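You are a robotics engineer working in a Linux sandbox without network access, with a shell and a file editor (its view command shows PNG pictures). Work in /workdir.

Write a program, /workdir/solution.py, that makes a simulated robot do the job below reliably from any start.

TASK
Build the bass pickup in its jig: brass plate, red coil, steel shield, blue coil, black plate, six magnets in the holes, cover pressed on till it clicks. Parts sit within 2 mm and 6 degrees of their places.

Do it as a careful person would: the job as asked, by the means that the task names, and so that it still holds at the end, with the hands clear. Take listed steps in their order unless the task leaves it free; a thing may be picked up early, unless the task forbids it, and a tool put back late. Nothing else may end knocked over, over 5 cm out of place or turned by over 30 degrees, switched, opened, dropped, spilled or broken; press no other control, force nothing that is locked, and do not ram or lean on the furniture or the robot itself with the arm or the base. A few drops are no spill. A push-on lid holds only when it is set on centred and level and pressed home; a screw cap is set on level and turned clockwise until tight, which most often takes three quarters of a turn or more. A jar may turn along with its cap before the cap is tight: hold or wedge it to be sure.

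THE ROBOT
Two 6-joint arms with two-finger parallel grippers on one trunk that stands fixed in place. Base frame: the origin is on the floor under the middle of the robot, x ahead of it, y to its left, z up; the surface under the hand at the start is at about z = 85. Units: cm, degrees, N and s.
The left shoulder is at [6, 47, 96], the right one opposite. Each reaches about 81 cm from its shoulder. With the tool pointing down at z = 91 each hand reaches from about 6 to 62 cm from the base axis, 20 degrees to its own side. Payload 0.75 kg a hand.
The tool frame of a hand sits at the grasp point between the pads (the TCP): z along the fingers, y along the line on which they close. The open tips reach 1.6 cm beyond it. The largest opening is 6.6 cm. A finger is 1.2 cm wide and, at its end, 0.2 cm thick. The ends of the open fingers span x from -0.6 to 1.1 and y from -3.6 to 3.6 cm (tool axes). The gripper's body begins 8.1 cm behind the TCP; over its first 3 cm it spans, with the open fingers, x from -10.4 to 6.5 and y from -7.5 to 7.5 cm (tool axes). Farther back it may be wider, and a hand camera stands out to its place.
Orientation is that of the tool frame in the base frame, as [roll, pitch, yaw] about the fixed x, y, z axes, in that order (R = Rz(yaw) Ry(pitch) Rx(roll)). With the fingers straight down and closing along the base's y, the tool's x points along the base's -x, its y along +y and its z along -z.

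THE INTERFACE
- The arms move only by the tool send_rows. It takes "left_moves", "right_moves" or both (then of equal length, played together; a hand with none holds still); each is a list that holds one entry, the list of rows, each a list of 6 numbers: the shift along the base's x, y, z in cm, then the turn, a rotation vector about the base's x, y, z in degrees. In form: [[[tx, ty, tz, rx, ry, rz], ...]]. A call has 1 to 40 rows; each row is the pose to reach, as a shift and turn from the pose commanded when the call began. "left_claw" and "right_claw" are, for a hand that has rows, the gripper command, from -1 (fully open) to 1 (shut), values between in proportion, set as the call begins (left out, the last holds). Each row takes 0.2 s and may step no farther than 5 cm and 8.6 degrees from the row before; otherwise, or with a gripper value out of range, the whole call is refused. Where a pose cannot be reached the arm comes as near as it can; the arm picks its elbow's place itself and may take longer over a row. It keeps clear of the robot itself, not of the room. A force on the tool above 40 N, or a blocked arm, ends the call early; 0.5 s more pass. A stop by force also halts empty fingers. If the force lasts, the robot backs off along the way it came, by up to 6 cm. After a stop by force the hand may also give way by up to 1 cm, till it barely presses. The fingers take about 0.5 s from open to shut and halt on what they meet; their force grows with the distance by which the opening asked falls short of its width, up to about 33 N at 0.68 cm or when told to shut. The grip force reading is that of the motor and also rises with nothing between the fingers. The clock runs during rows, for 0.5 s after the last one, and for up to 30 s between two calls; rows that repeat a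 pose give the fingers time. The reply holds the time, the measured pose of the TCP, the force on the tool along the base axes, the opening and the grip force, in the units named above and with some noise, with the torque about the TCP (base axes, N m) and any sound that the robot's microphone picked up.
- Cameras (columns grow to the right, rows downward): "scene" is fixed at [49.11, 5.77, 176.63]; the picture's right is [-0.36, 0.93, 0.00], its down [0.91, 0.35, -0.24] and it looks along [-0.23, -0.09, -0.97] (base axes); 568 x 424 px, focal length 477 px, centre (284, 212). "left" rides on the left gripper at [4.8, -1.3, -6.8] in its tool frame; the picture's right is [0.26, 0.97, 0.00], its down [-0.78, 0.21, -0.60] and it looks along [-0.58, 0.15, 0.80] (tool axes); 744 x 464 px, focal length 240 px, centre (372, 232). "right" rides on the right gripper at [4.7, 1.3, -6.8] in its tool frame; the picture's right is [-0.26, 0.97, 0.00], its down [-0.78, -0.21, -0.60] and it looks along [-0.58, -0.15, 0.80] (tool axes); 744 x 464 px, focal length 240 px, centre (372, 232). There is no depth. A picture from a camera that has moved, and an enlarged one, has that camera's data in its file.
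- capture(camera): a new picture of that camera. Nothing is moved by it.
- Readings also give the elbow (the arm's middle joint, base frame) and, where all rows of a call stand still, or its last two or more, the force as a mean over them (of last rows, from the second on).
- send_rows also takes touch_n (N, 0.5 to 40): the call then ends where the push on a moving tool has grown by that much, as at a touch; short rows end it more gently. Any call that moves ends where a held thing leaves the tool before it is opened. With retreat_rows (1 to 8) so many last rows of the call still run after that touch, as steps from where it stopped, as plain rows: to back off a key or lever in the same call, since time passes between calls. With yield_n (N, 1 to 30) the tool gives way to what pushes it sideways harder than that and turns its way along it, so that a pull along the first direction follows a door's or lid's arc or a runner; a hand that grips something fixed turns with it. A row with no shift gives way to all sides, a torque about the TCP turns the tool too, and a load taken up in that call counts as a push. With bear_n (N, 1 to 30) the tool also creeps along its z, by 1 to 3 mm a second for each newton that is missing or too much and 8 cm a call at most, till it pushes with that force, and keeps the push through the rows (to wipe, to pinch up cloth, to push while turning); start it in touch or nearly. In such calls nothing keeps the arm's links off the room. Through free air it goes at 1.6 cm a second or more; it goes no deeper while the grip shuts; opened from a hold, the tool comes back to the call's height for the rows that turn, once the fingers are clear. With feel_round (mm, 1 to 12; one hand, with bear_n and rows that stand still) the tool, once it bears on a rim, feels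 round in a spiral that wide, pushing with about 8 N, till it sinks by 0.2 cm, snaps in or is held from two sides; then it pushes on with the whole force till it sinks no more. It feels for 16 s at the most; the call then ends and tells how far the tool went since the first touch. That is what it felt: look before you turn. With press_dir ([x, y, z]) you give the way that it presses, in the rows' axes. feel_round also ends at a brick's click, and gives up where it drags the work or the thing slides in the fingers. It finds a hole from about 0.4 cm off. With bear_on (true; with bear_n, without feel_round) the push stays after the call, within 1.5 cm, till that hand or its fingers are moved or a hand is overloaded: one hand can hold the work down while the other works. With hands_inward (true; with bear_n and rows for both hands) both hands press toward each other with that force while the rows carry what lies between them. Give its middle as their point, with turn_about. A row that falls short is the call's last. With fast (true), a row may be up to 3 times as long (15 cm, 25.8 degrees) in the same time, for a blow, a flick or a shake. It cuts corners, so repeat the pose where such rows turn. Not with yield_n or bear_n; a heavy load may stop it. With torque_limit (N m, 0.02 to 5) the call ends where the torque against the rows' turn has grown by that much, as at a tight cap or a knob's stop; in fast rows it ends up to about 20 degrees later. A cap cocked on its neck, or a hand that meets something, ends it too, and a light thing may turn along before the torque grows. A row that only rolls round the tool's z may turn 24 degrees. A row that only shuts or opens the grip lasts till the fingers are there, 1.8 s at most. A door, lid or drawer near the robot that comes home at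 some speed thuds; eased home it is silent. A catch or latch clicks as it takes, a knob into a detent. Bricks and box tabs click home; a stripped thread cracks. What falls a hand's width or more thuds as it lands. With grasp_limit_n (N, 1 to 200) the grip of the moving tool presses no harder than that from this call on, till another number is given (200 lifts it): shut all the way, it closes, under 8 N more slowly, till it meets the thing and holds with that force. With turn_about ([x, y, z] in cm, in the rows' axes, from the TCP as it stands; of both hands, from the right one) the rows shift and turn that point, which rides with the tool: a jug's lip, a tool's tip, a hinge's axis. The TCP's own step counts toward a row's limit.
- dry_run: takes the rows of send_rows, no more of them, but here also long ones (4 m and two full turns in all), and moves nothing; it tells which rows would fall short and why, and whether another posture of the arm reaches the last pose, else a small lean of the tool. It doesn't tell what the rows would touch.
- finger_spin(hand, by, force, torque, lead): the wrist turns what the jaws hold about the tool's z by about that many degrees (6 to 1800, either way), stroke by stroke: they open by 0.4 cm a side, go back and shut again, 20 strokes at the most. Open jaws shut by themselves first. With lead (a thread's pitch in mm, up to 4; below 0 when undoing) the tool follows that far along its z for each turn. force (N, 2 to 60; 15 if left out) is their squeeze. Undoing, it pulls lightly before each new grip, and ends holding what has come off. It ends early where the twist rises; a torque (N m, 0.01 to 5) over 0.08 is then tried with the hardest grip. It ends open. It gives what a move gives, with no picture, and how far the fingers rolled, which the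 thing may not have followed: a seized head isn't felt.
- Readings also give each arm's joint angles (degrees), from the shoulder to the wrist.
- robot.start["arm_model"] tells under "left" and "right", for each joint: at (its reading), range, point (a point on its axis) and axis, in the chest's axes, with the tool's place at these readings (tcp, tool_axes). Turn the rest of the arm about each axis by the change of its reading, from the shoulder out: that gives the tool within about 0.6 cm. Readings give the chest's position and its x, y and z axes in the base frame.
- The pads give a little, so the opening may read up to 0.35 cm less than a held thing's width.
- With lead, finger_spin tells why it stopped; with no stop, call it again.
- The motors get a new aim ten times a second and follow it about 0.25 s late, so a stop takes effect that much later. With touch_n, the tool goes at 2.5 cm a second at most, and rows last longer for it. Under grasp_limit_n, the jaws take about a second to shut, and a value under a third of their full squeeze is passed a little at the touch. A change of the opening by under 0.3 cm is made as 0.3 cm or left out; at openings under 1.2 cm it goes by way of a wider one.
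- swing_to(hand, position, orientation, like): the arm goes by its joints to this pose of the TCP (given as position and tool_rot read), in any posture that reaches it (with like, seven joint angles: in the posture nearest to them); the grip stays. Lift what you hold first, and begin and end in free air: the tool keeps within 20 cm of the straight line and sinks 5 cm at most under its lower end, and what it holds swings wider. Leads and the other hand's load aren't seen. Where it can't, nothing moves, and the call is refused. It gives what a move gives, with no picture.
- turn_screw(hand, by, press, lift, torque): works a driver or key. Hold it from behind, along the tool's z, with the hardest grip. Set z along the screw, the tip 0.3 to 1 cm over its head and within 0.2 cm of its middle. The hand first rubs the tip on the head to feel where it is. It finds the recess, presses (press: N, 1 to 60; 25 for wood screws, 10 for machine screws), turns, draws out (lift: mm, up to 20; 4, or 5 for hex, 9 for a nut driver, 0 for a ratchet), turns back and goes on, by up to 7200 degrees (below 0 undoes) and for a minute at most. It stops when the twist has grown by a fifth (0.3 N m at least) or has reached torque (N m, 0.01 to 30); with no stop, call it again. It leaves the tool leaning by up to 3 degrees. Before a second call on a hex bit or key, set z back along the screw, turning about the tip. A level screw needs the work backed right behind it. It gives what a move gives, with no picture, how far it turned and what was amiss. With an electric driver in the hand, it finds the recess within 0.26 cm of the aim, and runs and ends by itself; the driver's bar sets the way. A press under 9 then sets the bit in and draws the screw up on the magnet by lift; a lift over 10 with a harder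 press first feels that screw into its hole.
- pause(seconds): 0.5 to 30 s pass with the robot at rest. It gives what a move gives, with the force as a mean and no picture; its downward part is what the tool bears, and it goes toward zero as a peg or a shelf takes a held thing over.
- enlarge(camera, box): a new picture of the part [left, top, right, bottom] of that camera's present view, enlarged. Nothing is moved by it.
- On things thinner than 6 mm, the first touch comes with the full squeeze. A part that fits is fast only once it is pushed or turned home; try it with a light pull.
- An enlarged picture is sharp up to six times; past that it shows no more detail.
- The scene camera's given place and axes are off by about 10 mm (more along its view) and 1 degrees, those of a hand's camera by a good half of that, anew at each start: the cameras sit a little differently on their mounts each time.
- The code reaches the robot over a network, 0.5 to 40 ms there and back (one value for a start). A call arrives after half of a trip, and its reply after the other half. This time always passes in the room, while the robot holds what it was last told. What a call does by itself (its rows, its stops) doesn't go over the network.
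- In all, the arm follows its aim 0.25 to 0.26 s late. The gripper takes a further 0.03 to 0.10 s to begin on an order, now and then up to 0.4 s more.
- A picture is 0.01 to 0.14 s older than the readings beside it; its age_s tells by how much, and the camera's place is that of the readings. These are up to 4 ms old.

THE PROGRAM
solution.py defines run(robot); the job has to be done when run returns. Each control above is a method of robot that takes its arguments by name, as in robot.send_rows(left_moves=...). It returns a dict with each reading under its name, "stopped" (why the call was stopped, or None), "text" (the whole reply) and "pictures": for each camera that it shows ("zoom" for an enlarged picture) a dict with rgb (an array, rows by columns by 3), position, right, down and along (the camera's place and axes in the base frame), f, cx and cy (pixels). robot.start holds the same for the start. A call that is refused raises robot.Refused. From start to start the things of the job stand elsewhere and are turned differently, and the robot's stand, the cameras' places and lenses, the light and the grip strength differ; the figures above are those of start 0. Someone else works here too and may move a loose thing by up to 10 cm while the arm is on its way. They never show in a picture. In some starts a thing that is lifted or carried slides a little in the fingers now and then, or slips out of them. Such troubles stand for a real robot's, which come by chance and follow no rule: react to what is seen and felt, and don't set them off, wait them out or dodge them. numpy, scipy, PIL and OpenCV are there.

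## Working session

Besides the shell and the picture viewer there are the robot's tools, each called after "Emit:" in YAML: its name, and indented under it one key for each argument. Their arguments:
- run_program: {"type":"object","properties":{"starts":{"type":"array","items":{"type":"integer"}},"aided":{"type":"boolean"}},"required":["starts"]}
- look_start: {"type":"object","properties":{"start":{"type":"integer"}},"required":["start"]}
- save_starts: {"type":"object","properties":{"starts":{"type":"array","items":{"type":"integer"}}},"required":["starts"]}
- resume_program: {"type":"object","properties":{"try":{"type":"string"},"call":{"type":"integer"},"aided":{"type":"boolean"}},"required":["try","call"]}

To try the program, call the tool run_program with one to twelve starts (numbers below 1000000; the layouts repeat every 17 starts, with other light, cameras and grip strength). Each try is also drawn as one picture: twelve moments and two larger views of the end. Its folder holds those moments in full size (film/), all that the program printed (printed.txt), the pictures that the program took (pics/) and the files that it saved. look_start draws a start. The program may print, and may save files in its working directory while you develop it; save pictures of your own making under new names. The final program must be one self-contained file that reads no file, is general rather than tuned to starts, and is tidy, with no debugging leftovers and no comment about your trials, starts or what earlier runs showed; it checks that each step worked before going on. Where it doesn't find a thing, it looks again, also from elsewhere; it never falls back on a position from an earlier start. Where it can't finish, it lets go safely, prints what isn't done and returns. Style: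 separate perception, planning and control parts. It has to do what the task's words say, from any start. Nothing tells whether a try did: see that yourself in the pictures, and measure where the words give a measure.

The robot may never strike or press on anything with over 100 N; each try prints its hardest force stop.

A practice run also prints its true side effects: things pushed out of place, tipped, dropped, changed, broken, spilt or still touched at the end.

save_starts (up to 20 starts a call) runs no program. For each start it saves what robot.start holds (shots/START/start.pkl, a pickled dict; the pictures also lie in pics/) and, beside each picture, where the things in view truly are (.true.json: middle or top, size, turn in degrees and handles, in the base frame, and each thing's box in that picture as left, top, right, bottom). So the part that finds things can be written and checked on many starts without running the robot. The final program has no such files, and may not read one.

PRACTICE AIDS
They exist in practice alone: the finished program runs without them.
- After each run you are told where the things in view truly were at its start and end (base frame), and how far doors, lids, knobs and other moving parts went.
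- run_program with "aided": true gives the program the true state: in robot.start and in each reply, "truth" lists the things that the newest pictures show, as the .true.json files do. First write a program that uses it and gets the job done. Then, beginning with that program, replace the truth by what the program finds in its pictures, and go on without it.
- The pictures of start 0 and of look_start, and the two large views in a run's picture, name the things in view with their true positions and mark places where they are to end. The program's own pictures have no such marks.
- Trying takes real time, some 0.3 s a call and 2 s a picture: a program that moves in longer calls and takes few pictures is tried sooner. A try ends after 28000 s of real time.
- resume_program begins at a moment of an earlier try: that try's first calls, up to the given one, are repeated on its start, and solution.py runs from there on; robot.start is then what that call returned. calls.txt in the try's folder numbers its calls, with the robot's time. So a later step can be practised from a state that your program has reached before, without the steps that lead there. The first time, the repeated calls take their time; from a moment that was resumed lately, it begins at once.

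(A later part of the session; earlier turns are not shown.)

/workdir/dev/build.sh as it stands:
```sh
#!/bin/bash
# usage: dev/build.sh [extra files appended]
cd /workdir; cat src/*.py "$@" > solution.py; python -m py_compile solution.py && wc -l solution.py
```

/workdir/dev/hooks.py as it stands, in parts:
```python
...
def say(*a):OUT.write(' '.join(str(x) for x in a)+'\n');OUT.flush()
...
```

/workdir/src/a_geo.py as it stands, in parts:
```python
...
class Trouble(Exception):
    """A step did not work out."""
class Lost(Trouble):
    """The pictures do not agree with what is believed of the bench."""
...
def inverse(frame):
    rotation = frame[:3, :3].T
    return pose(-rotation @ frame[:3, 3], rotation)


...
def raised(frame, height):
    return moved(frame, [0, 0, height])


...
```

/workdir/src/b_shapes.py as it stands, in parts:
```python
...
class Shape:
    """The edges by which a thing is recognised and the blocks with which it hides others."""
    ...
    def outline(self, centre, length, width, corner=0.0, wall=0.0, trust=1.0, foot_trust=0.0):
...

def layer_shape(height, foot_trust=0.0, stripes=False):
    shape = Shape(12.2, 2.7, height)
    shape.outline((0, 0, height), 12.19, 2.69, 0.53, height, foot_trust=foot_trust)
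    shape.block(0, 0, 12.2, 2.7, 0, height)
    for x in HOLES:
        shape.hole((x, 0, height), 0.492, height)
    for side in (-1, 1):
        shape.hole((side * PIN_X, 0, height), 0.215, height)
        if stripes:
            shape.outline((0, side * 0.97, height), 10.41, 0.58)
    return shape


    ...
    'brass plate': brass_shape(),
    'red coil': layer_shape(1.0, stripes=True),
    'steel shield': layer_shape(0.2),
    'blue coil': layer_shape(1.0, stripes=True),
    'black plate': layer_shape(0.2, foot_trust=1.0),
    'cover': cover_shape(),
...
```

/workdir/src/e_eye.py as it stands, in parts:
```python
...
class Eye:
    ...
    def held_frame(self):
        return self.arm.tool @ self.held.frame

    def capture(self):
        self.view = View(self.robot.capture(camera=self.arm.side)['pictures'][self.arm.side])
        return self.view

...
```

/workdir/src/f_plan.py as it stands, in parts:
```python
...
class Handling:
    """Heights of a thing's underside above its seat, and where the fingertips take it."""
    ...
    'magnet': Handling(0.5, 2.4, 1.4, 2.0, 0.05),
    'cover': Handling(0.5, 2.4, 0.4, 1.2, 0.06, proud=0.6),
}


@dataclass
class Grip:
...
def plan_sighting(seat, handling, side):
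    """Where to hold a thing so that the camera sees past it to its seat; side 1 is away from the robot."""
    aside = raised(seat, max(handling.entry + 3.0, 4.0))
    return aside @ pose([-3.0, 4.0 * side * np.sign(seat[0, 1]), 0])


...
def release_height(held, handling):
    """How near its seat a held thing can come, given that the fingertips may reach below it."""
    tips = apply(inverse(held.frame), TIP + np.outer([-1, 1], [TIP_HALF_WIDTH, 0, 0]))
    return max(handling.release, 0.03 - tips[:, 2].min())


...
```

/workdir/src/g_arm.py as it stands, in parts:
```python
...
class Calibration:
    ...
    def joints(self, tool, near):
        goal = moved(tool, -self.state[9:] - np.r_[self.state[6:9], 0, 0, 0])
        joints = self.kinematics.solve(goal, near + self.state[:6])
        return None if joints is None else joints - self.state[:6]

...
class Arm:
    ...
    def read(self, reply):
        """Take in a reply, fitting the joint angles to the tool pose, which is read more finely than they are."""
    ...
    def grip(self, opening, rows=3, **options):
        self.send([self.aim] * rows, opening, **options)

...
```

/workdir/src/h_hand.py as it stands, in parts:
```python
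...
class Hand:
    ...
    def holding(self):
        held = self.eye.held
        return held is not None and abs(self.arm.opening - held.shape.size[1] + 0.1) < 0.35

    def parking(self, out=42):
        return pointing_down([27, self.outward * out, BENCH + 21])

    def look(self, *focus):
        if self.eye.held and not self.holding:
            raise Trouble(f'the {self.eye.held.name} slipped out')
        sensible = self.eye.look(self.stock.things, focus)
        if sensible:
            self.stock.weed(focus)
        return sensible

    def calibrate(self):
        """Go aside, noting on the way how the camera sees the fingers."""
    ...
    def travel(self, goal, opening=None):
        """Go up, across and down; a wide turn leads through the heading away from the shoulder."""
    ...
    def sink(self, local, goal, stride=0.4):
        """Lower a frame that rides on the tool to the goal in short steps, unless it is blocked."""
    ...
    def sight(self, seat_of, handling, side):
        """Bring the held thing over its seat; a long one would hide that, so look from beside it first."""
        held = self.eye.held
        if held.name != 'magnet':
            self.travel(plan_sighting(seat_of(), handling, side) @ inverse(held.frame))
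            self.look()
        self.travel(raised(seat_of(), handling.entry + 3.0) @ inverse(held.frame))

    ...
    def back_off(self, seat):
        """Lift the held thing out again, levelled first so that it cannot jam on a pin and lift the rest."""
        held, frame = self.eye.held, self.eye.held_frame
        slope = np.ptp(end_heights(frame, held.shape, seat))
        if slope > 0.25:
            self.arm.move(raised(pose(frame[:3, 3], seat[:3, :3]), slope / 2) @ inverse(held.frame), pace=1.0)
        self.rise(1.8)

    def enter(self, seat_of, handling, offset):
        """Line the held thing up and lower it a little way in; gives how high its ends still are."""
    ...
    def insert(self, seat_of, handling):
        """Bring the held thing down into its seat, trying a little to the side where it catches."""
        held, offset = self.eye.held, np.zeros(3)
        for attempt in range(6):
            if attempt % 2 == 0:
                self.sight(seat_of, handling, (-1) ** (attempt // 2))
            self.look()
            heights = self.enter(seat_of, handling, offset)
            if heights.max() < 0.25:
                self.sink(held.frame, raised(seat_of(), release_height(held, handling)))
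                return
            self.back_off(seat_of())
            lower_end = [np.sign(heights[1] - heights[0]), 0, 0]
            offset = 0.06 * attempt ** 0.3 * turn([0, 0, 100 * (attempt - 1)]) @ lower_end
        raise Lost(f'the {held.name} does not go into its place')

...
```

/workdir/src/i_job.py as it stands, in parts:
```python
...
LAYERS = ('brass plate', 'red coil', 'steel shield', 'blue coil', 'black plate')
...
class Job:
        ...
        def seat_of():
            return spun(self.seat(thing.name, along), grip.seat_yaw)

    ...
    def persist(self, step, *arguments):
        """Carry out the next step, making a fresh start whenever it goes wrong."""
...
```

```bash
cd /workdir && python - <<'EOF'
def rep(p,a,b):
    s=open(p).read();assert s.count(a)==1,(p,a);open(p,'w').write(s.replace(a,b))
rep('src/b_shapes.py','''def layer_shape(height, foot_trust=0.0, stripes=False):
    shape = Shape(12.2, 2.7, height)
    shape.outline((0, 0, height), 12.19, 2.69, 0.53, height, foot_trust=foot_trust)
''','''def layer_shape(height, rim, foot_trust, stripes=False):
    """The rim is as much of its side as has the colour of its top."""
    shape = Shape(12.2, 2.7, height)
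    shape.outline((0, 0, height), 12.19, 2.69, 0.53, rim, foot_trust=foot_trust)
''')
rep('src/b_shapes.py',"'red coil': layer_shape(1.0, stripes=True)","'red coil': layer_shape(1.0, 0.08, 1.0, stripes=True)")
rep('src/b_shapes.py',"'blue coil': layer_shape(1.0, stripes=True)","'blue coil': layer_shape(1.0, 0.08, 1.0, stripes=True)")
rep('src/b_shapes.py',"layer_shape(0.2),","layer_shape(0.2, 0.2, 0.0),")
rep('src/b_shapes.py',"layer_shape(0.2, foot_trust=1.0)","layer_shape(0.2, 0.2, 1.0)")
s=open('src/h_hand.py').read()
a=s.index("        held, offset = self.eye.held, np.zeros(3)\n");b=s.index("        raise Lost(f'the {held.name} does not go")
s=s[:a]+'''        held = self.eye.held
        for attempt, offset in enumerate(ENTRY_OFFSETS):
            if attempt % 2 == 0:
                self.sight(seat_of, handling, (-1) ** (attempt // 2))
            self.look()
            if self.enter(seat_of, handling, offset).max() < 0.25:
                self.sink(held.frame, raised(seat_of(), release_height(held, handling)))
                return
            self.back_off(seat_of())
'''+s[b:]
open('src/h_hand.py','w').write(s)
rep('src/f_plan.py','''    'cover': Handling(0.5, 2.4, 0.4, 1.2, 0.06, proud=0.6),
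}
''','''    'cover': Handling(0.5, 2.4, 0.4, 1.2, 0.06, proud=0.6),
}
# Where to try a thing in turn, in its seat's frame; the camera judges its distance from the hand least well.
ENTRY_OFFSETS = ((0, 0, 0), (-0.03, 0, 0), (0.04, 0, 0), (-0.08, 0, 0), (0, 0.07, 0), (0, -0.07, 0))
''')
EOF
cat dev/t21.py | head -40; export OMP_NUM_THREADS=1 OPENBLAS_NUM_THREADS=1; head -20 dev/t41.py
```

```text
# offline survey: scene picture + saved survey looks
exec(open('dev/replay.py').read().split("if __name__")[0])
import io,contextlib,re
from PIL import Image
for d in [d for d in sys.argv[1:] if len(glob.glob(d+'/pics/*scene.png'))>1]:
    f=sorted(glob.glob(d+'/pics/*scene.png'))[1];J=json.load(open(f[:-3]+'json'));J['rgb']=np.array(Image.open(f).convert('RGB'))
    scene=View(J);S=Stock();T=truth(int(d.split('start')[1])%17);t0=time.time()
    S.guess_missing(scene,scene.camera);S.gauge(scene);miss=[n for n in TINTS if n not in S.named]
    N=int(re.search(r'views (\d+)',open(d+'/trace.txt').read()).group(1));sights=[];done=set();searched=0;log=[]
    for n in range(1,N+1):
        L,v=load(d,n);a=arms[L['side']];e=eyes[L['side']]
        if L['side'] not in done:a.calibration.state=L['state'].copy();a.calibration.covariance=L['cov'].copy();done.add(L['side'])
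        else:a.calibration.travelled(L['q']-a.joints)
        a.joints=L['q'];a.opening=L['opening'];e.mount=L['mount'];e.held=None
        def cap():e.view=v;return v
        e.capture=cap
        if e.look(S.things):sights.append((e.view,e.camera));S.review(*sights[-1])
        log.append(' '.join('%s%d'%(t.name[:2],100*t.support) for t in S.named.values() if t.seen>100 and t.support<.7))
        if n>=4:
            u=S.unproven;S.prove_missing(sights[searched:]);searched=len(sights)
            if not S.unproven:break
    S.conclude(sights)
    r=compare(list(S.named.values()),T);bad=max(abs(float(x)) for x in re.findall(r'-?\d+\.\d\d(?=[ )])',r.split('res')[1]))>.35 or r.count('(')<len([t for t in T if t.name!='magnet'])
    if bad or n>4 or S.unproven or miss:print(d[-11:],'n',n,'of',N,miss,u,S.unproven,r if bad else '',flush=True)
    continue
    print(d[-7:],'n',n,'miss',miss,u,S.unproven,'%.0fs'%(time.time()-t0),compare(list(S.named.values()),T),[t.name for t in S.named.values() if t.frame[2,3]<86 and t.name not in FURNISHINGS],log)
# scene search on all parked scene pictures
exec(open('dev/replay.py').read().split("if __name__")[0])
from PIL import Image
for d in sorted(glob.glob(sys.argv[1])):
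    fs=sorted(glob.glob(d+'/pics/*scene.png'))
    if len(fs)<2:continue
    f=fs[1];J=json.load(open(f[:-3]+'json'));J['rgb']=np.array(Image.open(f).convert('RGB'))
    scene=View(J);S=Stock();T={t.name:t for t in truth(int(d.split('start')[1])%17)};t0=time.time()
    S.guess_missing(scene,scene.camera);out=[]
    off=np.median([t.frame[:2,3]-T[n].frame[:2,3] for n,t in S.named.items() if n in T],axis=0)
    for n in TINTS:
        if n not in S.named:out.append(n+' MISSING');continue
        if n not in T:continue
        e=min(norm(S.named[n].frame[:2,3]-off-T[m].frame[:2,3]) for m in (GREYS if n in GREYS else [n]) if m in T)
        if e>1.5:out.append('%s off %.1f'%(n,e))
    if 'magnet rack' in S.named:
        lk=likeness(scene,scene.camera,S.named['magnet rack'])
        if lk<.8:out.append('racklike %.2f'%lk)
    if out:print(d[5:],'%.1fs'%(time.time()-t0),out,flush=True)
```

```bash
cd /workdir && export OMP_NUM_THREADS=1 OPENBLAS_NUM_THREADS=1; time (python dev/t21.py runs/027_start* runs/021_start6[1-4] & python dev/t21.py runs/028_start* runs/021_start6[5-8]; wait); time (python dev/t41.py 'runs/02[34]_start*' & python dev/t41.py 'runs/02[5-9]_start*'; wait)
```

```text
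023_start70 3.7s ['brass plate off 9.1']
025_start89 3.8s ['jig MISSING', 'magnet rack MISSING']
025_start94 3.5s ['steel shield off 47.5']
026_start89 4.0s ['jig MISSING', 'magnet rack MISSING']
023_start78 4.1s ['brass plate off 3.4']
026_start96 5.3s ['steel shield MISSING']
026_start97 4.7s ['brass plate off 9.6']
029_start96 4.1s ['steel shield MISSING']
real	2m5.986s
user	4m6.537s
sys	0m1.634s

real	3m4.564s
user	4m29.962s
sys	0m2.445s
```

```bash
cd /workdir && cat > dev/x_slip2.py <<'EOF'

# ---- experiment: let long parts fall while over or beside the jig; no magnets ----
import random
DONE=set();RNG=[None];PLAN={}
def _fall(self,where):
    h=self.eye.held
    if RNG[0] is None:RNG[0]=random.Random(int(1e4*abs(self.arm.joints.sum())))
    if h.name not in PLAN:PLAN[h.name]=RNG[0].choice(['','','high','high','low','aside'])
    if PLAN[h.name]==where:
        PLAN[h.name]='';at=self.eye.held_frame[:3,3]
        self.arm.grip(h.shape.size[1]+.6,rows=4);self.arm.grip(h.shape.size[1]-.6,rows=4)
        self.eye.capture();SUM.append('D'+where[0].upper())
        say('DROP',h.name,where,at,[(t['centre'],t['foot_top_z'],t['yaw']) for t in TRUTH[0] or [] if h.name.split()[0] in t['name']])
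        if not self.holding:raise Trouble('dropped '+h.name)
        self.arm.grip(0)
_sight=Hand.sight;_lu=Hand.line_up
def sight(self,seat_of,handling,side):
    self.travel(plan_sighting(seat_of(),handling,side)@inverse(self.eye.held.frame));_fall(self,'aside')
    _sight(self,seat_of,handling,side);_fall(self,'high')
def line_up(self,*a):_lu(self,*a);_fall(self,'low')
Hand.sight=sight;Hand.line_up=line_up
def _build(self):
    for hand in self.hands.values():hand.calibrate()
    for name in LAYERS:self.persist(self.install,name,0.0)
Job.build=_build
ATTEMPTS=5
EOF
dev/build.sh dev/hooks.py dev/x_slip2.py
```

```text
1933 solution.py
```

Emit:
run_program:
  starts: [128,129,130,131,132,133,134,135]
  aided: true

```text
start 128: the program ran to its end; ended at 292 s after 188 calls; force stops 0; side effects: none; picture: runs/030_start128/film.png
truly, at the start (base frame, cm): brass plate middle [47.8, 8.0, 87.7], turned -1.0 degrees; red coil middle [47.6, -4.8, 86.8], turned -1.0 degrees; steel shield middle [47.5, -11.0, 86.4], turned -1.0 degrees; blue coil middle [47.9, 14.4, 86.8], turned -1.0 degrees; black plate middle [47.7, 1.4, 86.4], turned -1.0 degrees; pole magnet middle [32.2, -6.1, 86.9], turned -91.0 degrees; pole magnet middle [32.1, -10.1, 86.9], turned -91.0 degrees; pole magnet middle [32.0, -14.1, 86.9], turned -91.0 degrees; pole magnet middle [36.0, -6.2, 86.9], turned -91.0 degrees; pole magnet middle [35.9, -10.2, 86.9], turned -91.0 degrees; pole magnet middle [35.8, -14.2, 86.9], turned -91.0 degrees; pickup cover middle [48.0, 21.0, 87.6], turned -1.0 degrees; magnet rack middle [34.0, -10.2, 85.7], turned -91.0 degrees; pickup parts rack middle [47.7, 4.8, 85.6], turned -91.0 degrees; sanding block middle [63.0, 4.0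, 86.5], turned -10.0 degrees; felt buffing block middle [63.0, -8.0, 86.5], turned -78.0 degrees
truly, at the end (base frame, cm): brass plate middle [34.6, 9.0, 87.8], turned -90.0 degrees; red coil middle [34.6, 9.0, 87.4], turned 90.0 degrees; steel shield middle [34.6, 9.0, 88.0], turned 90.0 degrees; blue coil middle [34.6, 9.0, 88.6], turned -90.0 degrees; black plate middle [34.6, 9.0, 89.2], turned -90.0 degrees; pole magnet middle [32.2, -6.1, 86.9], turned -91.0 degrees; pole magnet middle [32.1, -10.1, 86.9], turned -91.0 degrees; pole magnet middle [32.0, -14.1, 86.9], turned -91.0 degrees; pole magnet middle [36.0, -6.2, 86.9], turned -91.0 degrees; pole magnet middle [35.9, -10.2, 86.9], turned -91.0 degrees; pole magnet middle [35.8, -14.2, 86.9], turned -91.0 degrees; pickup cover middle [48.0, 21.0, 87.6], turned -1.0 degrees; magnet rack middle [34.0, -10.2, 85.7], turned -91.0 degrees
c65 Trying again, as dropped red coil.
c187 The pickup is built.
 bra:o red:DA red:o ste:DH blu:DH bla:DL

start 129: the program ran to its end; ended at 373 s after 140 calls; force stops 0; side effects: none; picture: runs/030_start129/film.png
truly, at the start (base frame, cm): brass plate middle [53.0, -1.3, 87.7], turned -3.0 degrees; red coil middle [52.4, -14.1, 86.8], turned -3.0 degrees; steel shield middle [52.1, -20.3, 86.4], turned -3.0 degrees; blue coil middle [53.3, 5.1, 86.8], turned -3.0 degrees; black plate middle [52.7, -7.9, 86.4], turned -3.0 degrees; pole magnet middle [37.2, -16.0, 86.9], turned -96.0 degrees; pole magnet middle [36.8, -20.0, 86.9], turned -96.0 degrees; pole magnet middle [36.3, -24.0, 86.9], turned -96.0 degrees; pole magnet middle [41.0, -16.5, 86.9], turned -96.0 degrees; pole magnet middle [40.5, -20.4, 86.9], turned -96.0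 degrees; pole magnet middle [40.1, -24.4, 86.9], turned -96.0 degrees; pickup cover middle [53.6, 11.7, 87.6], turned -3.0 degrees; magnet rack middle [38.7, -20.2, 85.7], turned -96.0 degrees; pickup parts rack middle [52.8, -4.5, 85.6], turned -93.0 degrees; felt buffing block middle [68.0, -18.0, 86.5], turned -78.0 degrees; sanding block middle [68.0, -6.0, 86.5], turned -10.0 degrees
truly, at the end (base frame, cm): brass plate middle [44.9, -4.4, 87.1], turned 88.0 degrees; red coil middle [52.4, -14.1, 86.8], turned -3.0 degrees; steel shield middle [52.1, -20.3, 86.4], turned -3.0 degrees; blue coil middle [53.3, 5.1, 86.8], turned -3.0 degrees; black plate middle [52.7, -7.9, 86.4], turned -3.0 degrees; pole magnet middle [37.2, -16.0, 86.9], turned -96.0 degrees; pole magnet middle [36.8, -20.0, 86.9], turned -96.0 degrees; pole magnet middle [36.3, -24.0, 86.9], turned -96.0 degrees; pole magnet middle [41.0, -16.5, 86.9], turned -96.0 degrees; pole magnet middle [40.5, -20.4, 86.9], turned -96.0 degrees; pole magnet middle [40.1, -24.4, 86.9], turned -96.0 degrees; pickup cover middle [53.6, 11.7, 87.6], turned -3.0 degrees; magnet rack middle [38.7, -20.2, 85.7], turned -96.0 degrees
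c41 Trying again, as dropped brass plate.
c67 Trying again, as the brass plate is not to be found.
c91 Trying again, as the brass plate is not to be found.
c115 Trying again, as the brass plate is not to be found.
c139 Trying again, as the brass plate is not to be found.
c139 Giving up, as 5 attempts at one step failed. Not done: brass plate, red coil, steel shield, blue coil, black plate, magnet, magnet, magnet, magnet, magnet, magnet, cover, pressing the cover home.
 bra:DA

start 130: the program ran to its end; ended at 370 s after 234 calls; force stops 4, the hardest at 45 N; side effects: none; picture: runs/030_start130/film.png
truly, at the start (base frame, cm): brass plate middle [42.2, 9.7, 87.7], turned 2.0 degrees; red coil middle [42.6, -3.1, 86.8], turned 2.0 degrees; steel shield middle [42.8, -9.3, 86.4], turned 2.0 degrees; blue coil middle [42.0, 16.1, 86.8], turned 2.0 degrees; black plate middle [42.4, 3.1, 86.4], turned 2.0 degrees; pole magnet middle [26.6, -4.5, 86.9], turned -87.0 degrees; pole magnet middle [26.8, -8.5, 86.9], turned -87.0 degrees; pole magnet middle [27.1, -12.5, 86.9], turned -87.0 degrees; pole magnet middle [30.4, -4.3, 86.9], turned -87.0 degrees; pole magnet middle [30.6, -8.3, 86.9], turned -87.0 degrees; pole magnet middle [30.8, -12.3, 86.9], turned -87.0 degrees; pickup cover middle [41.8, 22.7, 87.6], turned 2.0 degrees; magnet rack middle [28.7, -8.4, 85.7], turned -87.0 degrees; pickup parts rack middle [42.3, 6.5, 85.6], turned -88.0 degrees; felt buffing block middle [58.0, -8.0, 86.5], turned -78.0 degrees; wax tin lid middle [60.0, -18.0, 87.9], turned -90.0 degrees
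truly, at the end (base frame, cm): brass plate middle [29.6, 9.0, 87.8], turned -90.0 degrees; red coil middle [29.6, 9.0, 87.4], turned 90.0 degrees; steel shield middle [34.6, 6.0, 85.4], turned 91.0 degrees; blue coil middle [42.0, 16.1, 86.8], turned 2.0 degrees; black plate middle [42.4, 3.1, 86.4], turned 2.0 degrees; pole magnet middle [26.8, -8.5, 86.9], turned -87.0 degrees; pole magnet middle [27.1, -12.5, 86.9], turned -87.0 degrees; pole magnet middle [30.4, -4.3, 86.9], turned -87.0 degrees; pole magnet middle [30.6, -8.3, 86.9], turned -87.0 degrees; pole magnet middle [30.8, -12.3, 86.9], turned -87.0 degrees; pickup cover middle [41.8, 22.7, 87.6], turned 2.0 degrees; magnet rack middle [28.7, -8.4, 85.7], turned -87.0 degrees
truly, parts that move: sixth string tuning key turns from 0 (shut) to 360 (open) degrees: 0 at the start, 0 to 0 on the way, 0 at the end
c58 Trying again, as the right hand was stopped: stopped in row 6 (right hand): the held thing left the tool; the commanded pose is now the measured one.
c99 Trying again, as the red coil is not where it was.
c170 Trying again, as dropped steel shield.
c196 Trying again, as the left hand was stopped: stopped in row 2 (left hand): the force on the tool passed its limit at 44 N (the readings are from after the stop); the commanded pose is now the measured one.
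c208 Trying again, as the left hand was stopped: stopped in row 2 (left hand): the force on the tool passed its limit at 45 N (the readings are from after the stop); the commanded pose is now the measured one.
c219 Trying again, as the left hand was stopped: stopped in row 2 (left hand): the force on the tool passed its limit at 45 N (the readings are from after the stop); the commanded pose is now the measured one.
c231 Trying again, as the left hand was stopped: stopped in row 2 (left hand): the force on the tool passed its limit at 45 N (the readings are from after the stop); the commanded pose is now the measured one.
c231 Giving up, as 5 attempts at one step failed. Not done: steel shield, blue coil, black plate, magnet, magnet, magnet, magnet, magnet, magnet, cover, pressing the cover home.
 bra:DH red:DH!!!! red:o ste:DA

start 131: the program ran to its end; ended at 245 s after 159 calls; force stops 0; side effects: none; picture: runs/030_start131/film.png
truly, at the start (base frame, cm): brass plate middle [42.1, 8.4, 87.7], turned -1.0 degrees; red coil middle [41.9, -4.4, 86.8], turned -1.0 degrees; steel shield middle [41.8, -10.6, 86.4], turned -1.0 degrees; blue coil middle [42.1, 14.8, 86.8], turned -1.0 degrees; black plate middle [42.0, 1.8, 86.4], turned -1.0 degrees; pole magnet middle [25.3, -7.0, 86.9], turned -88.0 degrees; pole magnet middle [25.4, -11.0, 86.9], turned -88.0 degrees; pole magnet middle [25.6, -15.0, 86.9], turned -88.0 degrees; pole magnet middle [29.1, -6.9, 86.9], turned -88.0 degrees; pole magnet middle [29.2, -10.9, 86.9], turned -88.0 degrees; pole magnet middle [29.4, -14.9, 86.9], turned -88.0 degrees; pickup cover middle [42.2, 21.4, 87.6], turned -1.0 degrees; magnet rack middle [27.3, -10.9, 85.7], turned -88.0 degrees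; pickup parts rack middle [42.0, 5.2, 85.6], turned -91.0 degrees; sanding block middle [58.0, 4.0, 86.5], turned -10.0 degrees; felt buffing block middle [58.0, -8.0, 86.5], turned -78.0 degrees
truly, at the end (base frame, cm): brass plate middle [29.6, 9.0, 87.8], turned -90.0 degrees; red coil middle [35.6, 5.6, 86.0], turned 86.0 degrees; steel shield middle [42.0, -10.8, 86.4], turned -1.0 degrees; blue coil middle [42.2, 14.6, 86.8], turned -1.0 degrees; black plate middle [44.4, 0.9, 86.4], turned -4.0 degrees; pole magnet middle [25.3, -7.0, 86.9], turned -88.0 degrees; pole magnet middle [25.4, -11.0, 86.9], turned -88.0 degrees; pole magnet middle [25.6, -15.0, 86.9], turned -88.0 degrees; pole magnet middle [29.1, -6.9, 86.9], turned -88.0 degrees; pole magnet middle [29.2, -10.9, 86.9], turned -88.0 degrees; pole magnet middle [29.4, -14.9, 86.9], turned -88.0 degrees; pickup cover middle [42.3, 21.2, 87.6], turned -1.0 degrees; magnet rack middle [27.3, -10.9, 85.7], turned -88.0 degrees; wax tin lid middle [60.0, -18.0, 87.9], turned -90.0 degrees
c68 Trying again, as dropped red coil.
c95 Trying again, as the fingers do not get down beside the red coil.
c117 Trying again, as the fingers do not get down beside the red coil.
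c136 Trying again, as the fingers do not get down beside the red coil.
c156 Trying again, as the fingers do not get down beside the red coil.
c156 Giving up, as 5 attempts at one step failed. Not done: red coil, steel shield, blue coil, black plate, magnet, magnet, magnet, magnet, magnet, magnet, cover, pressing the cover home.
 bra:o red:DA

start 132: the program ran to its end; ended at 356 s after 136 calls; force stops 0; side effects: none; picture: runs/030_start132/film.png
truly, at the start (base frame, cm): brass plate middle [48.3, 1.6, 87.7], turned 0.0 degrees; red coil middle [48.2, -11.2, 86.8], turned 0.0 degrees; steel shield middle [48.2, -17.4, 86.4], turned 0.0 degrees; blue coil middle [48.3, 8.0, 86.8], turned 0.0 degrees; black plate middle [48.3, -5.0, 86.4], turned 0.0 degrees; pole magnet middle [33.1, -18.0, 86.9], turned -104.0 degrees; pole magnet middle [32.1, -21.9, 86.9], turned -104.0 degrees; pole magnet middle [31.1, -25.8, 86.9], turned -104.0 degrees; pole magnet middle [36.8, -19.0, 86.9], turned -104.0 degrees; pole magnet middle [35.8, -22.8, 86.9], turned -104.0 degrees; pole magnet middle [34.8, -26.7, 86.9], turned -104.0 degrees; pickup cover middle [48.3, 14.6, 87.6], turned 0.0 degrees; magnet rack middle [33.9, -22.4, 85.7], turned -104.0 degrees; pickup parts rack middle [48.3, -1.6, 85.6], turned -90.0 degrees; sanding block middle [63.0, -6.0, 86.5], turned -10.0 degrees; felt buffing block middle [63.0, -18.0, 86.5], turned -78.0 degrees
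truly, at the end (base frame, cm): brass plate middle [42.2, 2.3, 86.2], turned -90.0 degrees; red coil middle [48.2, -11.2, 86.8], turned 0.0 degrees; steel shield middle [48.2, -17.4, 86.4], turned 0.0 degrees; blue coil middle [49.5, 8.0, 86.8], turned 0.0 degrees; black plate middle [48.3, -5.0, 86.4], turned 0.0 degrees; pole magnet middle [33.1, -18.0, 86.9], turned -104.0 degrees; pole magnet middle [32.1, -21.9, 86.9], turned -104.0 degrees; pole magnet middle [31.1, -25.8, 86.9], turned -104.0 degrees; pole magnet middle [36.8, -19.0, 86.9], turned -104.0 degrees; pole magnet middle [35.8, -22.8, 86.9], turned -104.0 degrees; pole magnet middle [34.8, -26.7, 86.9], turned -104.0 degrees; pickup cover middle [48.3, 14.6, 87.6], turned 0.0 degrees; magnet rack middle [33.9, -22.4, 85.7], turned -104.0 degrees
c37 Trying again, as dropped brass plate.
c63 Trying again, as the brass plate is not to be found.
c87 Trying again, as the brass plate is not to be found.
c111 Trying again, as the brass plate is not to be found.
c135 Trying again, as the brass plate is not to be found.
c135 Giving up, as 5 attempts at one step failed. Not done: brass plate, red coil, steel shield, blue coil, black plate, magnet, magnet, magnet, magnet, magnet, magnet, cover, pressing the cover home.
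 bra:DA

start 133: the program ran to its end; ended at 259 s after 178 calls; force stops 0; side effects: none; picture: runs/030_start133/film.png
truly, at the start (base frame, cm): brass plate middle [53.2, 5.2, 87.7], turned 0.0 degrees; red coil middle [53.2, -7.6, 86.8], turned 0.0 degrees; steel shield middle [53.2, -13.8, 86.4], turned 0.0 degrees; blue coil middle [53.2, 11.6, 86.8], turned 0.0 degrees; black plate middle [53.2, -1.4, 86.4], turned 0.0 degrees; pole magnet middle [37.4, -11.5, 86.9], turned -101.0 degrees; pole magnet middle [36.6, -15.5, 86.9], turned -101.0 degrees; pole magnet middle [35.8, -19.4, 86.9], turned -101.0 degrees; pole magnet middle [41.1, -12.3, 86.9], turned -101.0 degrees; pole magnet middle [40.4, -16.2, 86.9], turned -101.0 degrees; pole magnet middle [39.6, -20.1, 86.9], turned -101.0 degrees; pickup cover middle [53.2, 18.2, 87.6], turned 0.0 degrees; magnet rack middle [38.5, -15.8, 85.7], turned -101.0 degrees; pickup parts rack middle [53.2, 2.0, 85.6], turned -90.0 degrees; sanding block middle [68.0, -1.0, 86.5], turned -10.0 degrees
truly, at the end (base frame, cm): brass plate middle [39.6, 4.0, 87.8], turned -90.0 degrees; red coil middle [39.6, 4.0, 87.4], turned 90.0 degrees; steel shield middle [39.6, 4.0, 88.0], turned 90.0 degrees; blue coil middle [39.6, 4.0, 88.6], turned -90.0 degrees; black plate middle [39.6, 4.0, 89.2], turned 90.0 degrees; pole magnet middle [37.4, -11.5, 86.9], turned -101.0 degrees; pole magnet middle [36.6, -15.5, 86.9], turned -101.0 degrees; pole magnet middle [35.8, -19.4, 86.9], turned -101.0 degrees; pole magnet middle [41.1, -12.3, 86.9], turned -101.0 degrees; pole magnet middle [40.4, -16.2, 86.9], turned -101.0 degrees; pole magnet middle [39.6, -20.1, 86.9], turned -101.0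 degrees; pickup cover middle [53.2, 18.2, 87.6], turned 0.0 degrees; magnet rack middle [38.5, -15.8, 85.7], turned -101.0 degrees
c177 The pickup is built.
 bra:DL red:o ste:DH!!!! blu:DL bla:DL

start 134: the program ran to its end; ended at 318 s after 213 calls; force stops 0; side effects: none; picture: runs/030_start134/film.png
truly, at the start (base frame, cm): brass plate middle [42.3, 12.4, 87.7], turned 1.0 degrees; red coil middle [42.6, -0.4, 86.8], turned 1.0 degrees; steel shield middle [42.8, -6.6, 86.4], turned 1.0 degrees; blue coil middle [42.1, 18.8, 86.8], turned 1.0 degrees; black plate middle [42.5, 5.8, 86.4], turned 1.0 degrees; pole magnet middle [26.1, -5.7, 86.9], turned -94.0 degrees; pole magnet middle [25.9, -9.7, 86.9], turned -94.0 degrees; pole magnet middle [25.6, -13.7, 86.9], turned -94.0 degrees; pole magnet middle [29.9, -6.0, 86.9], turned -94.0 degrees; pole magnet middle [29.7, -10.0, 86.9], turned -94.0 degrees; pole magnet middle [29.4, -14.0, 86.9], turned -94.0 degrees; pickup cover middle [42.0, 25.4, 87.6], turned 1.0 degrees; magnet rack middle [27.8, -9.9, 85.7], turned -94.0 degrees; pickup parts rack middle [42.4, 9.2, 85.6], turned -89.0 degrees; sanding block middle [58.0, 4.0, 86.5], turned -10.0 degrees; felt buffing block middle [58.0, -8.0, 86.5], turned -78.0 degrees
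truly, at the end (base frame, cm): brass plate middle [29.6, 9.0, 87.8], turned -90.0 degrees; red coil middle [29.5, 9.0, 87.4], turned 90.0 degrees; steel shield middle [29.6, 9.0, 88.0], turned 90.0 degrees; blue coil middle [29.6, 9.0, 88.6], turned -90.0 degrees; black plate middle [29.6, 9.0, 89.2], turned -90.0 degrees; pole magnet middle [26.1, -5.7, 86.9], turned -94.0 degrees; pole magnet middle [25.9, -9.7, 86.9], turned -94.0 degrees; pole magnet middle [25.6, -13.7, 86.9], turned -94.0 degrees; pole magnet middle [29.9, -6.0, 86.9], turned -94.0 degrees; pole magnet middle [29.7, -10.0, 86.9], turned -94.0 degrees; pole magnet middle [29.4, -14.0, 86.9], turned -94.0 degrees; pickup cover middle [42.0, 25.3, 87.6], turned 2.0 degrees; magnet rack middle [27.8, -9.9, 85.7], turned -94.0 degrees; pickup parts rack middle [42.4, 9.2, 85.6], turned -88.0 degrees
c92 Trying again, as the right hand was stopped: stopped in row 6 (right hand): the held thing left the tool; the commanded pose is now the measured one.
c212 The pickup is built.
 bra:DH!! red:o ste: ste:DL blu:DL!!!! bla:o!!

start 135: the program ran to its end; ended at 281 s after 193 calls; force stops 4, the hardest at 46 N; side effects: none; picture: runs/030_start135/film.png
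truly, at the start (base frame, cm): brass plate middle [47.9, 2.8, 87.7], turned 2.0 degrees; red coil middle [48.3, -10.0, 86.8], turned 2.0 degrees; steel shield middle [48.5, -16.2, 86.4], turned 2.0 degrees; blue coil middle [47.7, 9.2, 86.8], turned 2.0 degrees; black plate middle [48.1, -3.8, 86.4], turned 2.0 degrees; pole magnet middle [32.5, -11.4, 86.9], turned -89.0 degrees; pole magnet middle [32.6, -15.4, 86.9], turned -89.0 degrees; pole magnet middle [32.7, -19.4, 86.9], turned -89.0 degrees; pole magnet middle [36.3, -11.3, 86.9], turned -89.0 degrees; pole magnet middle [36.4, -15.3, 86.9], turned -89.0 degrees; pole magnet middle [36.5, -19.3, 86.9], turned -89.0 degrees; pickup cover middle [47.5, 15.8, 87.6], turned 2.0 degrees; magnet rack middle [34.5, -15.3, 85.7], turned -89.0 degrees; pickup parts rack middle [48.0, -0.4, 85.6], turned -88.0 degrees; wax tin lid middle [65.0, -23.0, 87.9], turned -90.0 degrees; felt buffing block middle [63.0, -13.0, 86.5], turned -78.0 degrees
truly, at the end (base frame, cm): brass plate middle [34.6, 4.0, 87.8], turned -90.0 degrees; red coil middle [34.5, 4.0, 87.4], turned 90.0 degrees; steel shield middle [29.9, 3.6, 85.1], turned 91.0 degrees; blue coil middle [47.7, 9.2, 86.8], turned 2.0 degrees; black plate middle [48.1, -3.8, 86.4], turned 2.0 degrees; pole magnet middle [32.5, -11.4, 86.9], turned -89.0 degrees; pole magnet middle [32.6, -15.4, 86.9], turned -89.0 degrees; pole magnet middle [32.7, -19.4, 86.9], turned -89.0 degrees; pole magnet middle [36.3, -11.3, 86.9], turned -89.0 degrees; pole magnet middle [36.4, -15.3, 86.9], turned -89.0 degrees; pole magnet middle [36.5, -19.3, 86.9], turned -89.0 degrees; pickup cover middle [47.5, 15.8, 87.6], turned 2.0 degrees; magnet rack middle [34.5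, -15.3, 85.7], turned -89.0 degrees
c123 Trying again, as the steel shield is not where it was.
c150 Trying again, as the left hand was stopped: stopped in row 2 (left hand): the force on the tool passed its limit at 45 N (the readings are from after the stop); the commanded pose is now the measured one.
c164 Trying again, as the left hand was stopped: stopped in row 2 (left hand): the force on the tool passed its limit at 42 N (the readings are from after the stop); the commanded pose is now the measured one.
c177 Trying again, as the left hand was stopped: stopped in row 2 (left hand): the force on the tool passed its limit at 46 N (the readings are from after the stop); the commanded pose is now the measured one.
c190 Trying again, as the left hand was stopped: stopped in row 2 (left hand): the force on the tool passed its limit at 45 N (the readings are from after the stop); the commanded pose is now the measured one.
c190 Giving up, as 5 attempts at one step failed. Not done: steel shield, blue coil, black plate, magnet, magnet, magnet, magnet, magnet, magnet, cover, pressing the cover home.
 bra:DL red:o ste:DH!!!!
```

```bash
cd /workdir && ls && wc -l src/*.py && ls runs | tail -12 && cat dev/build.sh
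```

```text
__pycache__
dev
pics
runs
shots
solution.py
src
src_bak18
src_bak19
src_bak21
src_bak23
src_bak28
start0
   87 src/a_geo.py
  164 src/b_shapes.py
  313 src/c_vision.py
  172 src/d_scene.py
  137 src/e_eye.py
  139 src/e_stock.py
  138 src/f_plan.py
  249 src/g_arm.py
  239 src/h_hand.py
  189 src/i_job.py
 1827 total
029_start126
029_start127
029_start88
029_start96
030_start128
030_start129
030_start130
030_start131
030_start132
030_start133
030_start134
030_start135
#!/bin/bash
# usage: dev/build.sh [extra files appended]
cd /workdir; cat src/*.py "$@" > solution.py; python -m py_compile solution.py && wc -l solution.py
```

```bash
cd /workdir && cat src/i_job.py
```

```text
# ======================================================================================
# The job.
# ======================================================================================

LAYERS = ('brass plate', 'red coil', 'steel shield', 'blue coil', 'black plate')
ATTEMPTS = 8


class Job:
    def __init__(self, robot):
        self.robot = robot
        self.stock = Stock()
        self.hands = {side: Hand(robot, side, self.stock) for side in ('left', 'right')}
        self.hand = None      # the one that is over the bench
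        self.overhead = None  # the scene camera's corrected pose
        self.vantages = []
        self.to_do = [*LAYERS, *['magnet'] * len(HOLES), 'cover', 'pressing the cover home']

    @property
    def shoulders(self):
        return {side: hand.arm.shoulder for side, hand in self.hands.items()}

    def use(self, side):
        """Leave the room over the bench to this hand, or to none."""
        if self.hand not in (None, self.hands.get(side)):
            self.hand.travel(self.hand.parking(), opening=FULL_OPENING)
        self.hand = self.hands.get(side)
        return self.hand

    def survey(self):
        """Find what is missing with the scene camera, then check it all and search on with the hands' cameras."""
        stock, sights, searched = self.stock, [], 0
        self.use(None)
        scene = View(self.robot.capture(camera='scene')['pictures']['scene'])
        stock.proven = {thing for thing in stock.things if not thing.loose}
        first = 'jig' not in stock.named
        stock.guess_missing(scene, scene.camera if first else self.overhead)
        if first:
            self.overhead = stock.gauge(scene)
            self.vantages = plan_vantages(stock.named.values())
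        for count, (side, vantage) in enumerate(self.vantages, 1):
            hand = self.use(side)
            hand.travel(vantage)
            if hand.look():
                sights.append((hand.eye.view, hand.eye.camera))
                stock.review(*sights[-1])
            if count >= 4:
                stock.prove_missing(sights[searched:])
                searched = len(sights)
                if not stock.unproven:
                    break
        if not first and self.to_do[0] in stock.unproven:
            stock.prove_on_jig(sights, self.to_do[0])
        stock.conclude(sights)

    def seat(self, name, along=0.0):
        return self.stock.stack @ pose([along, 0, HANDLING[name].level])

    def locate(self, name):
        """The loose part of that name; the steel shield is known only beside the black plate."""
        stock = self.stock
        needed = {'magnet': ['magnet rack'], 'steel shield': GREYS}.get(name, [name])
        if not set(stock.named) >= {'jig', *needed}:
            self.survey()
        for other in ('jig', *needed):
            if other not in stock.named:
                raise Trouble(f'the {other} is not to be found')
        if name != 'magnet':
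            return stock.named[name]
        if not stock.magnets:
            stock.add(stock.named['magnet rack'])
        return max(stock.magnets, key=lambda magnet: magnet.frame[1, 3])

    def inspect(self, thing, seat):
        """Look at a thing that should now lie in its seat; tells whether it does."""
        eye, handling, magnet = self.hand.eye, HANDLING[thing.name], thing.name == 'magnet'
        thing.frame, thing.doubt = seat, RELEASED
        self.hand.look(thing)
        if thing.support < (0.55 if magnet else 0.7):
            eye.look_closer(thing, [raised(seat, handling.entry / 2)], self.stock.things)
        heights = end_heights(thing.frame, thing.shape, seat)
        if heights.mean() < -0.25 or miscoloured(eye.view, eye.camera, thing):
            thing.support = 0.0  # these were the edges of what lies below
        aside = norm(difference(thing.frame, seat)[:2])
        if self.stock.jig_astray or not thing.shown or aside > 0.25 or heights.max() > handling.proud:
            return False
        others = [other for other in self.stock.things if other is not thing]
        thing.frame = place_thing(eye.view, eye.camera, Thing(thing.name, seat, ROUGH / 6), others).frame
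        return True

    def press(self, thing, forces):
        magnet = thing.name == 'magnet'
        grip = plan_grip([thing.frame], [(0, 0, thing.shape.blocks[0][1][2])], self.shoulders, magnet)
        opening = 0.0 if magnet else thing.shape.size[1] - 1.1
        return self.use(grip.side).press(spun(thing.frame, grip.take_yaw) @ grip.hold, opening, forces)

    def transfer(self, thing, along):
        grip = plan_transfer(thing, self.seat(thing.name, along), self.shoulders)
        hand = self.use(grip.side)

        def seat_of():
            return spun(self.seat(thing.name, along), grip.seat_yaw)

        hand.take(thing, grip)
        try:
            hand.insert(seat_of, HANDLING[thing.name])
        except Trouble:
            if hand.holding or not covers(self.stock.named['jig'], hand.eye.held_frame[:3, 3]):
                raise
        thing = hand.release()
        seated = self.inspect(thing, seat_of())
        hand.withdraw()
        for vantage in plan_inspections(seat_of(), grip):
            if not seated:
                hand.travel(vantage)
                seated = self.inspect(thing, seat_of())
        if not seated and thing.shown and thing.name != 'brass plate':
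            self.press(thing, [6])
            seated = self.inspect(thing, seat_of())
        if not thing.shown:
            raise Missing(thing)
        if not seated:
            raise Trouble(f'the {thing.name} did not settle in its place')
        self.stock.build_in(thing, seat_of())

    def install(self, name, along):
        self.transfer(self.locate(name), along)

    def close_cover(self):
        cover = self.stock.built[-1]
        if not self.press(cover, [16, 24, 30]):
            raise Trouble('the cover did not click')

    def recover(self, trouble):
        """Empty the hand, and drop the beliefs that the trouble has put in doubt."""
        if self.hand:
            self.hand.clear()
        if isinstance(trouble, Missing):
            self.stock.lose(trouble.thing)
        if isinstance(trouble, Lost):
            self.use(None)
            self.stock.forget()
            for hand in self.hands.values():
                hand.arm.calibration.distrust()

    def persist(self, step, *arguments):
        """Carry out the next step, making a fresh start whenever it goes wrong."""
        last_trouble = None
        for _ in range(ATTEMPTS):
            try:
                self.recover(last_trouble)
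                step(*arguments)
                self.to_do.pop(0)
                return
            except Trouble as trouble:
                print(f'Trying again, as {trouble}.')
                last_trouble = trouble
        raise Trouble(f'{ATTEMPTS} attempts at one step failed')

    def build(self):
        for hand in self.hands.values():
            hand.calibrate()
        for name in LAYERS:
            self.persist(self.install, name, 0.0)
        for along in sorted(HOLES, key=lambda along: -self.seat('magnet', along)[1, 3]):
            self.persist(self.install, 'magnet', along)
        self.persist(self.install, 'cover', 0.0)
        self.persist(self.close_cover)

    def stand_back(self):
        for anywhere in (False, True, True):
            try:
                if self.hand:
                    self.hand.clear(anywhere)
                self.use(None)
            except Trouble as trouble:
                print(f'The hand is not clear yet, as {trouble}.')


def run(robot):
    job = Job(robot)
    try:
        job.build()
        print('The pickup is built.')
    except Trouble as trouble:
        print(f"Giving up, as {trouble}. Not done: {', '.join(job.to_do)}.")
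    job.stand_back()
```

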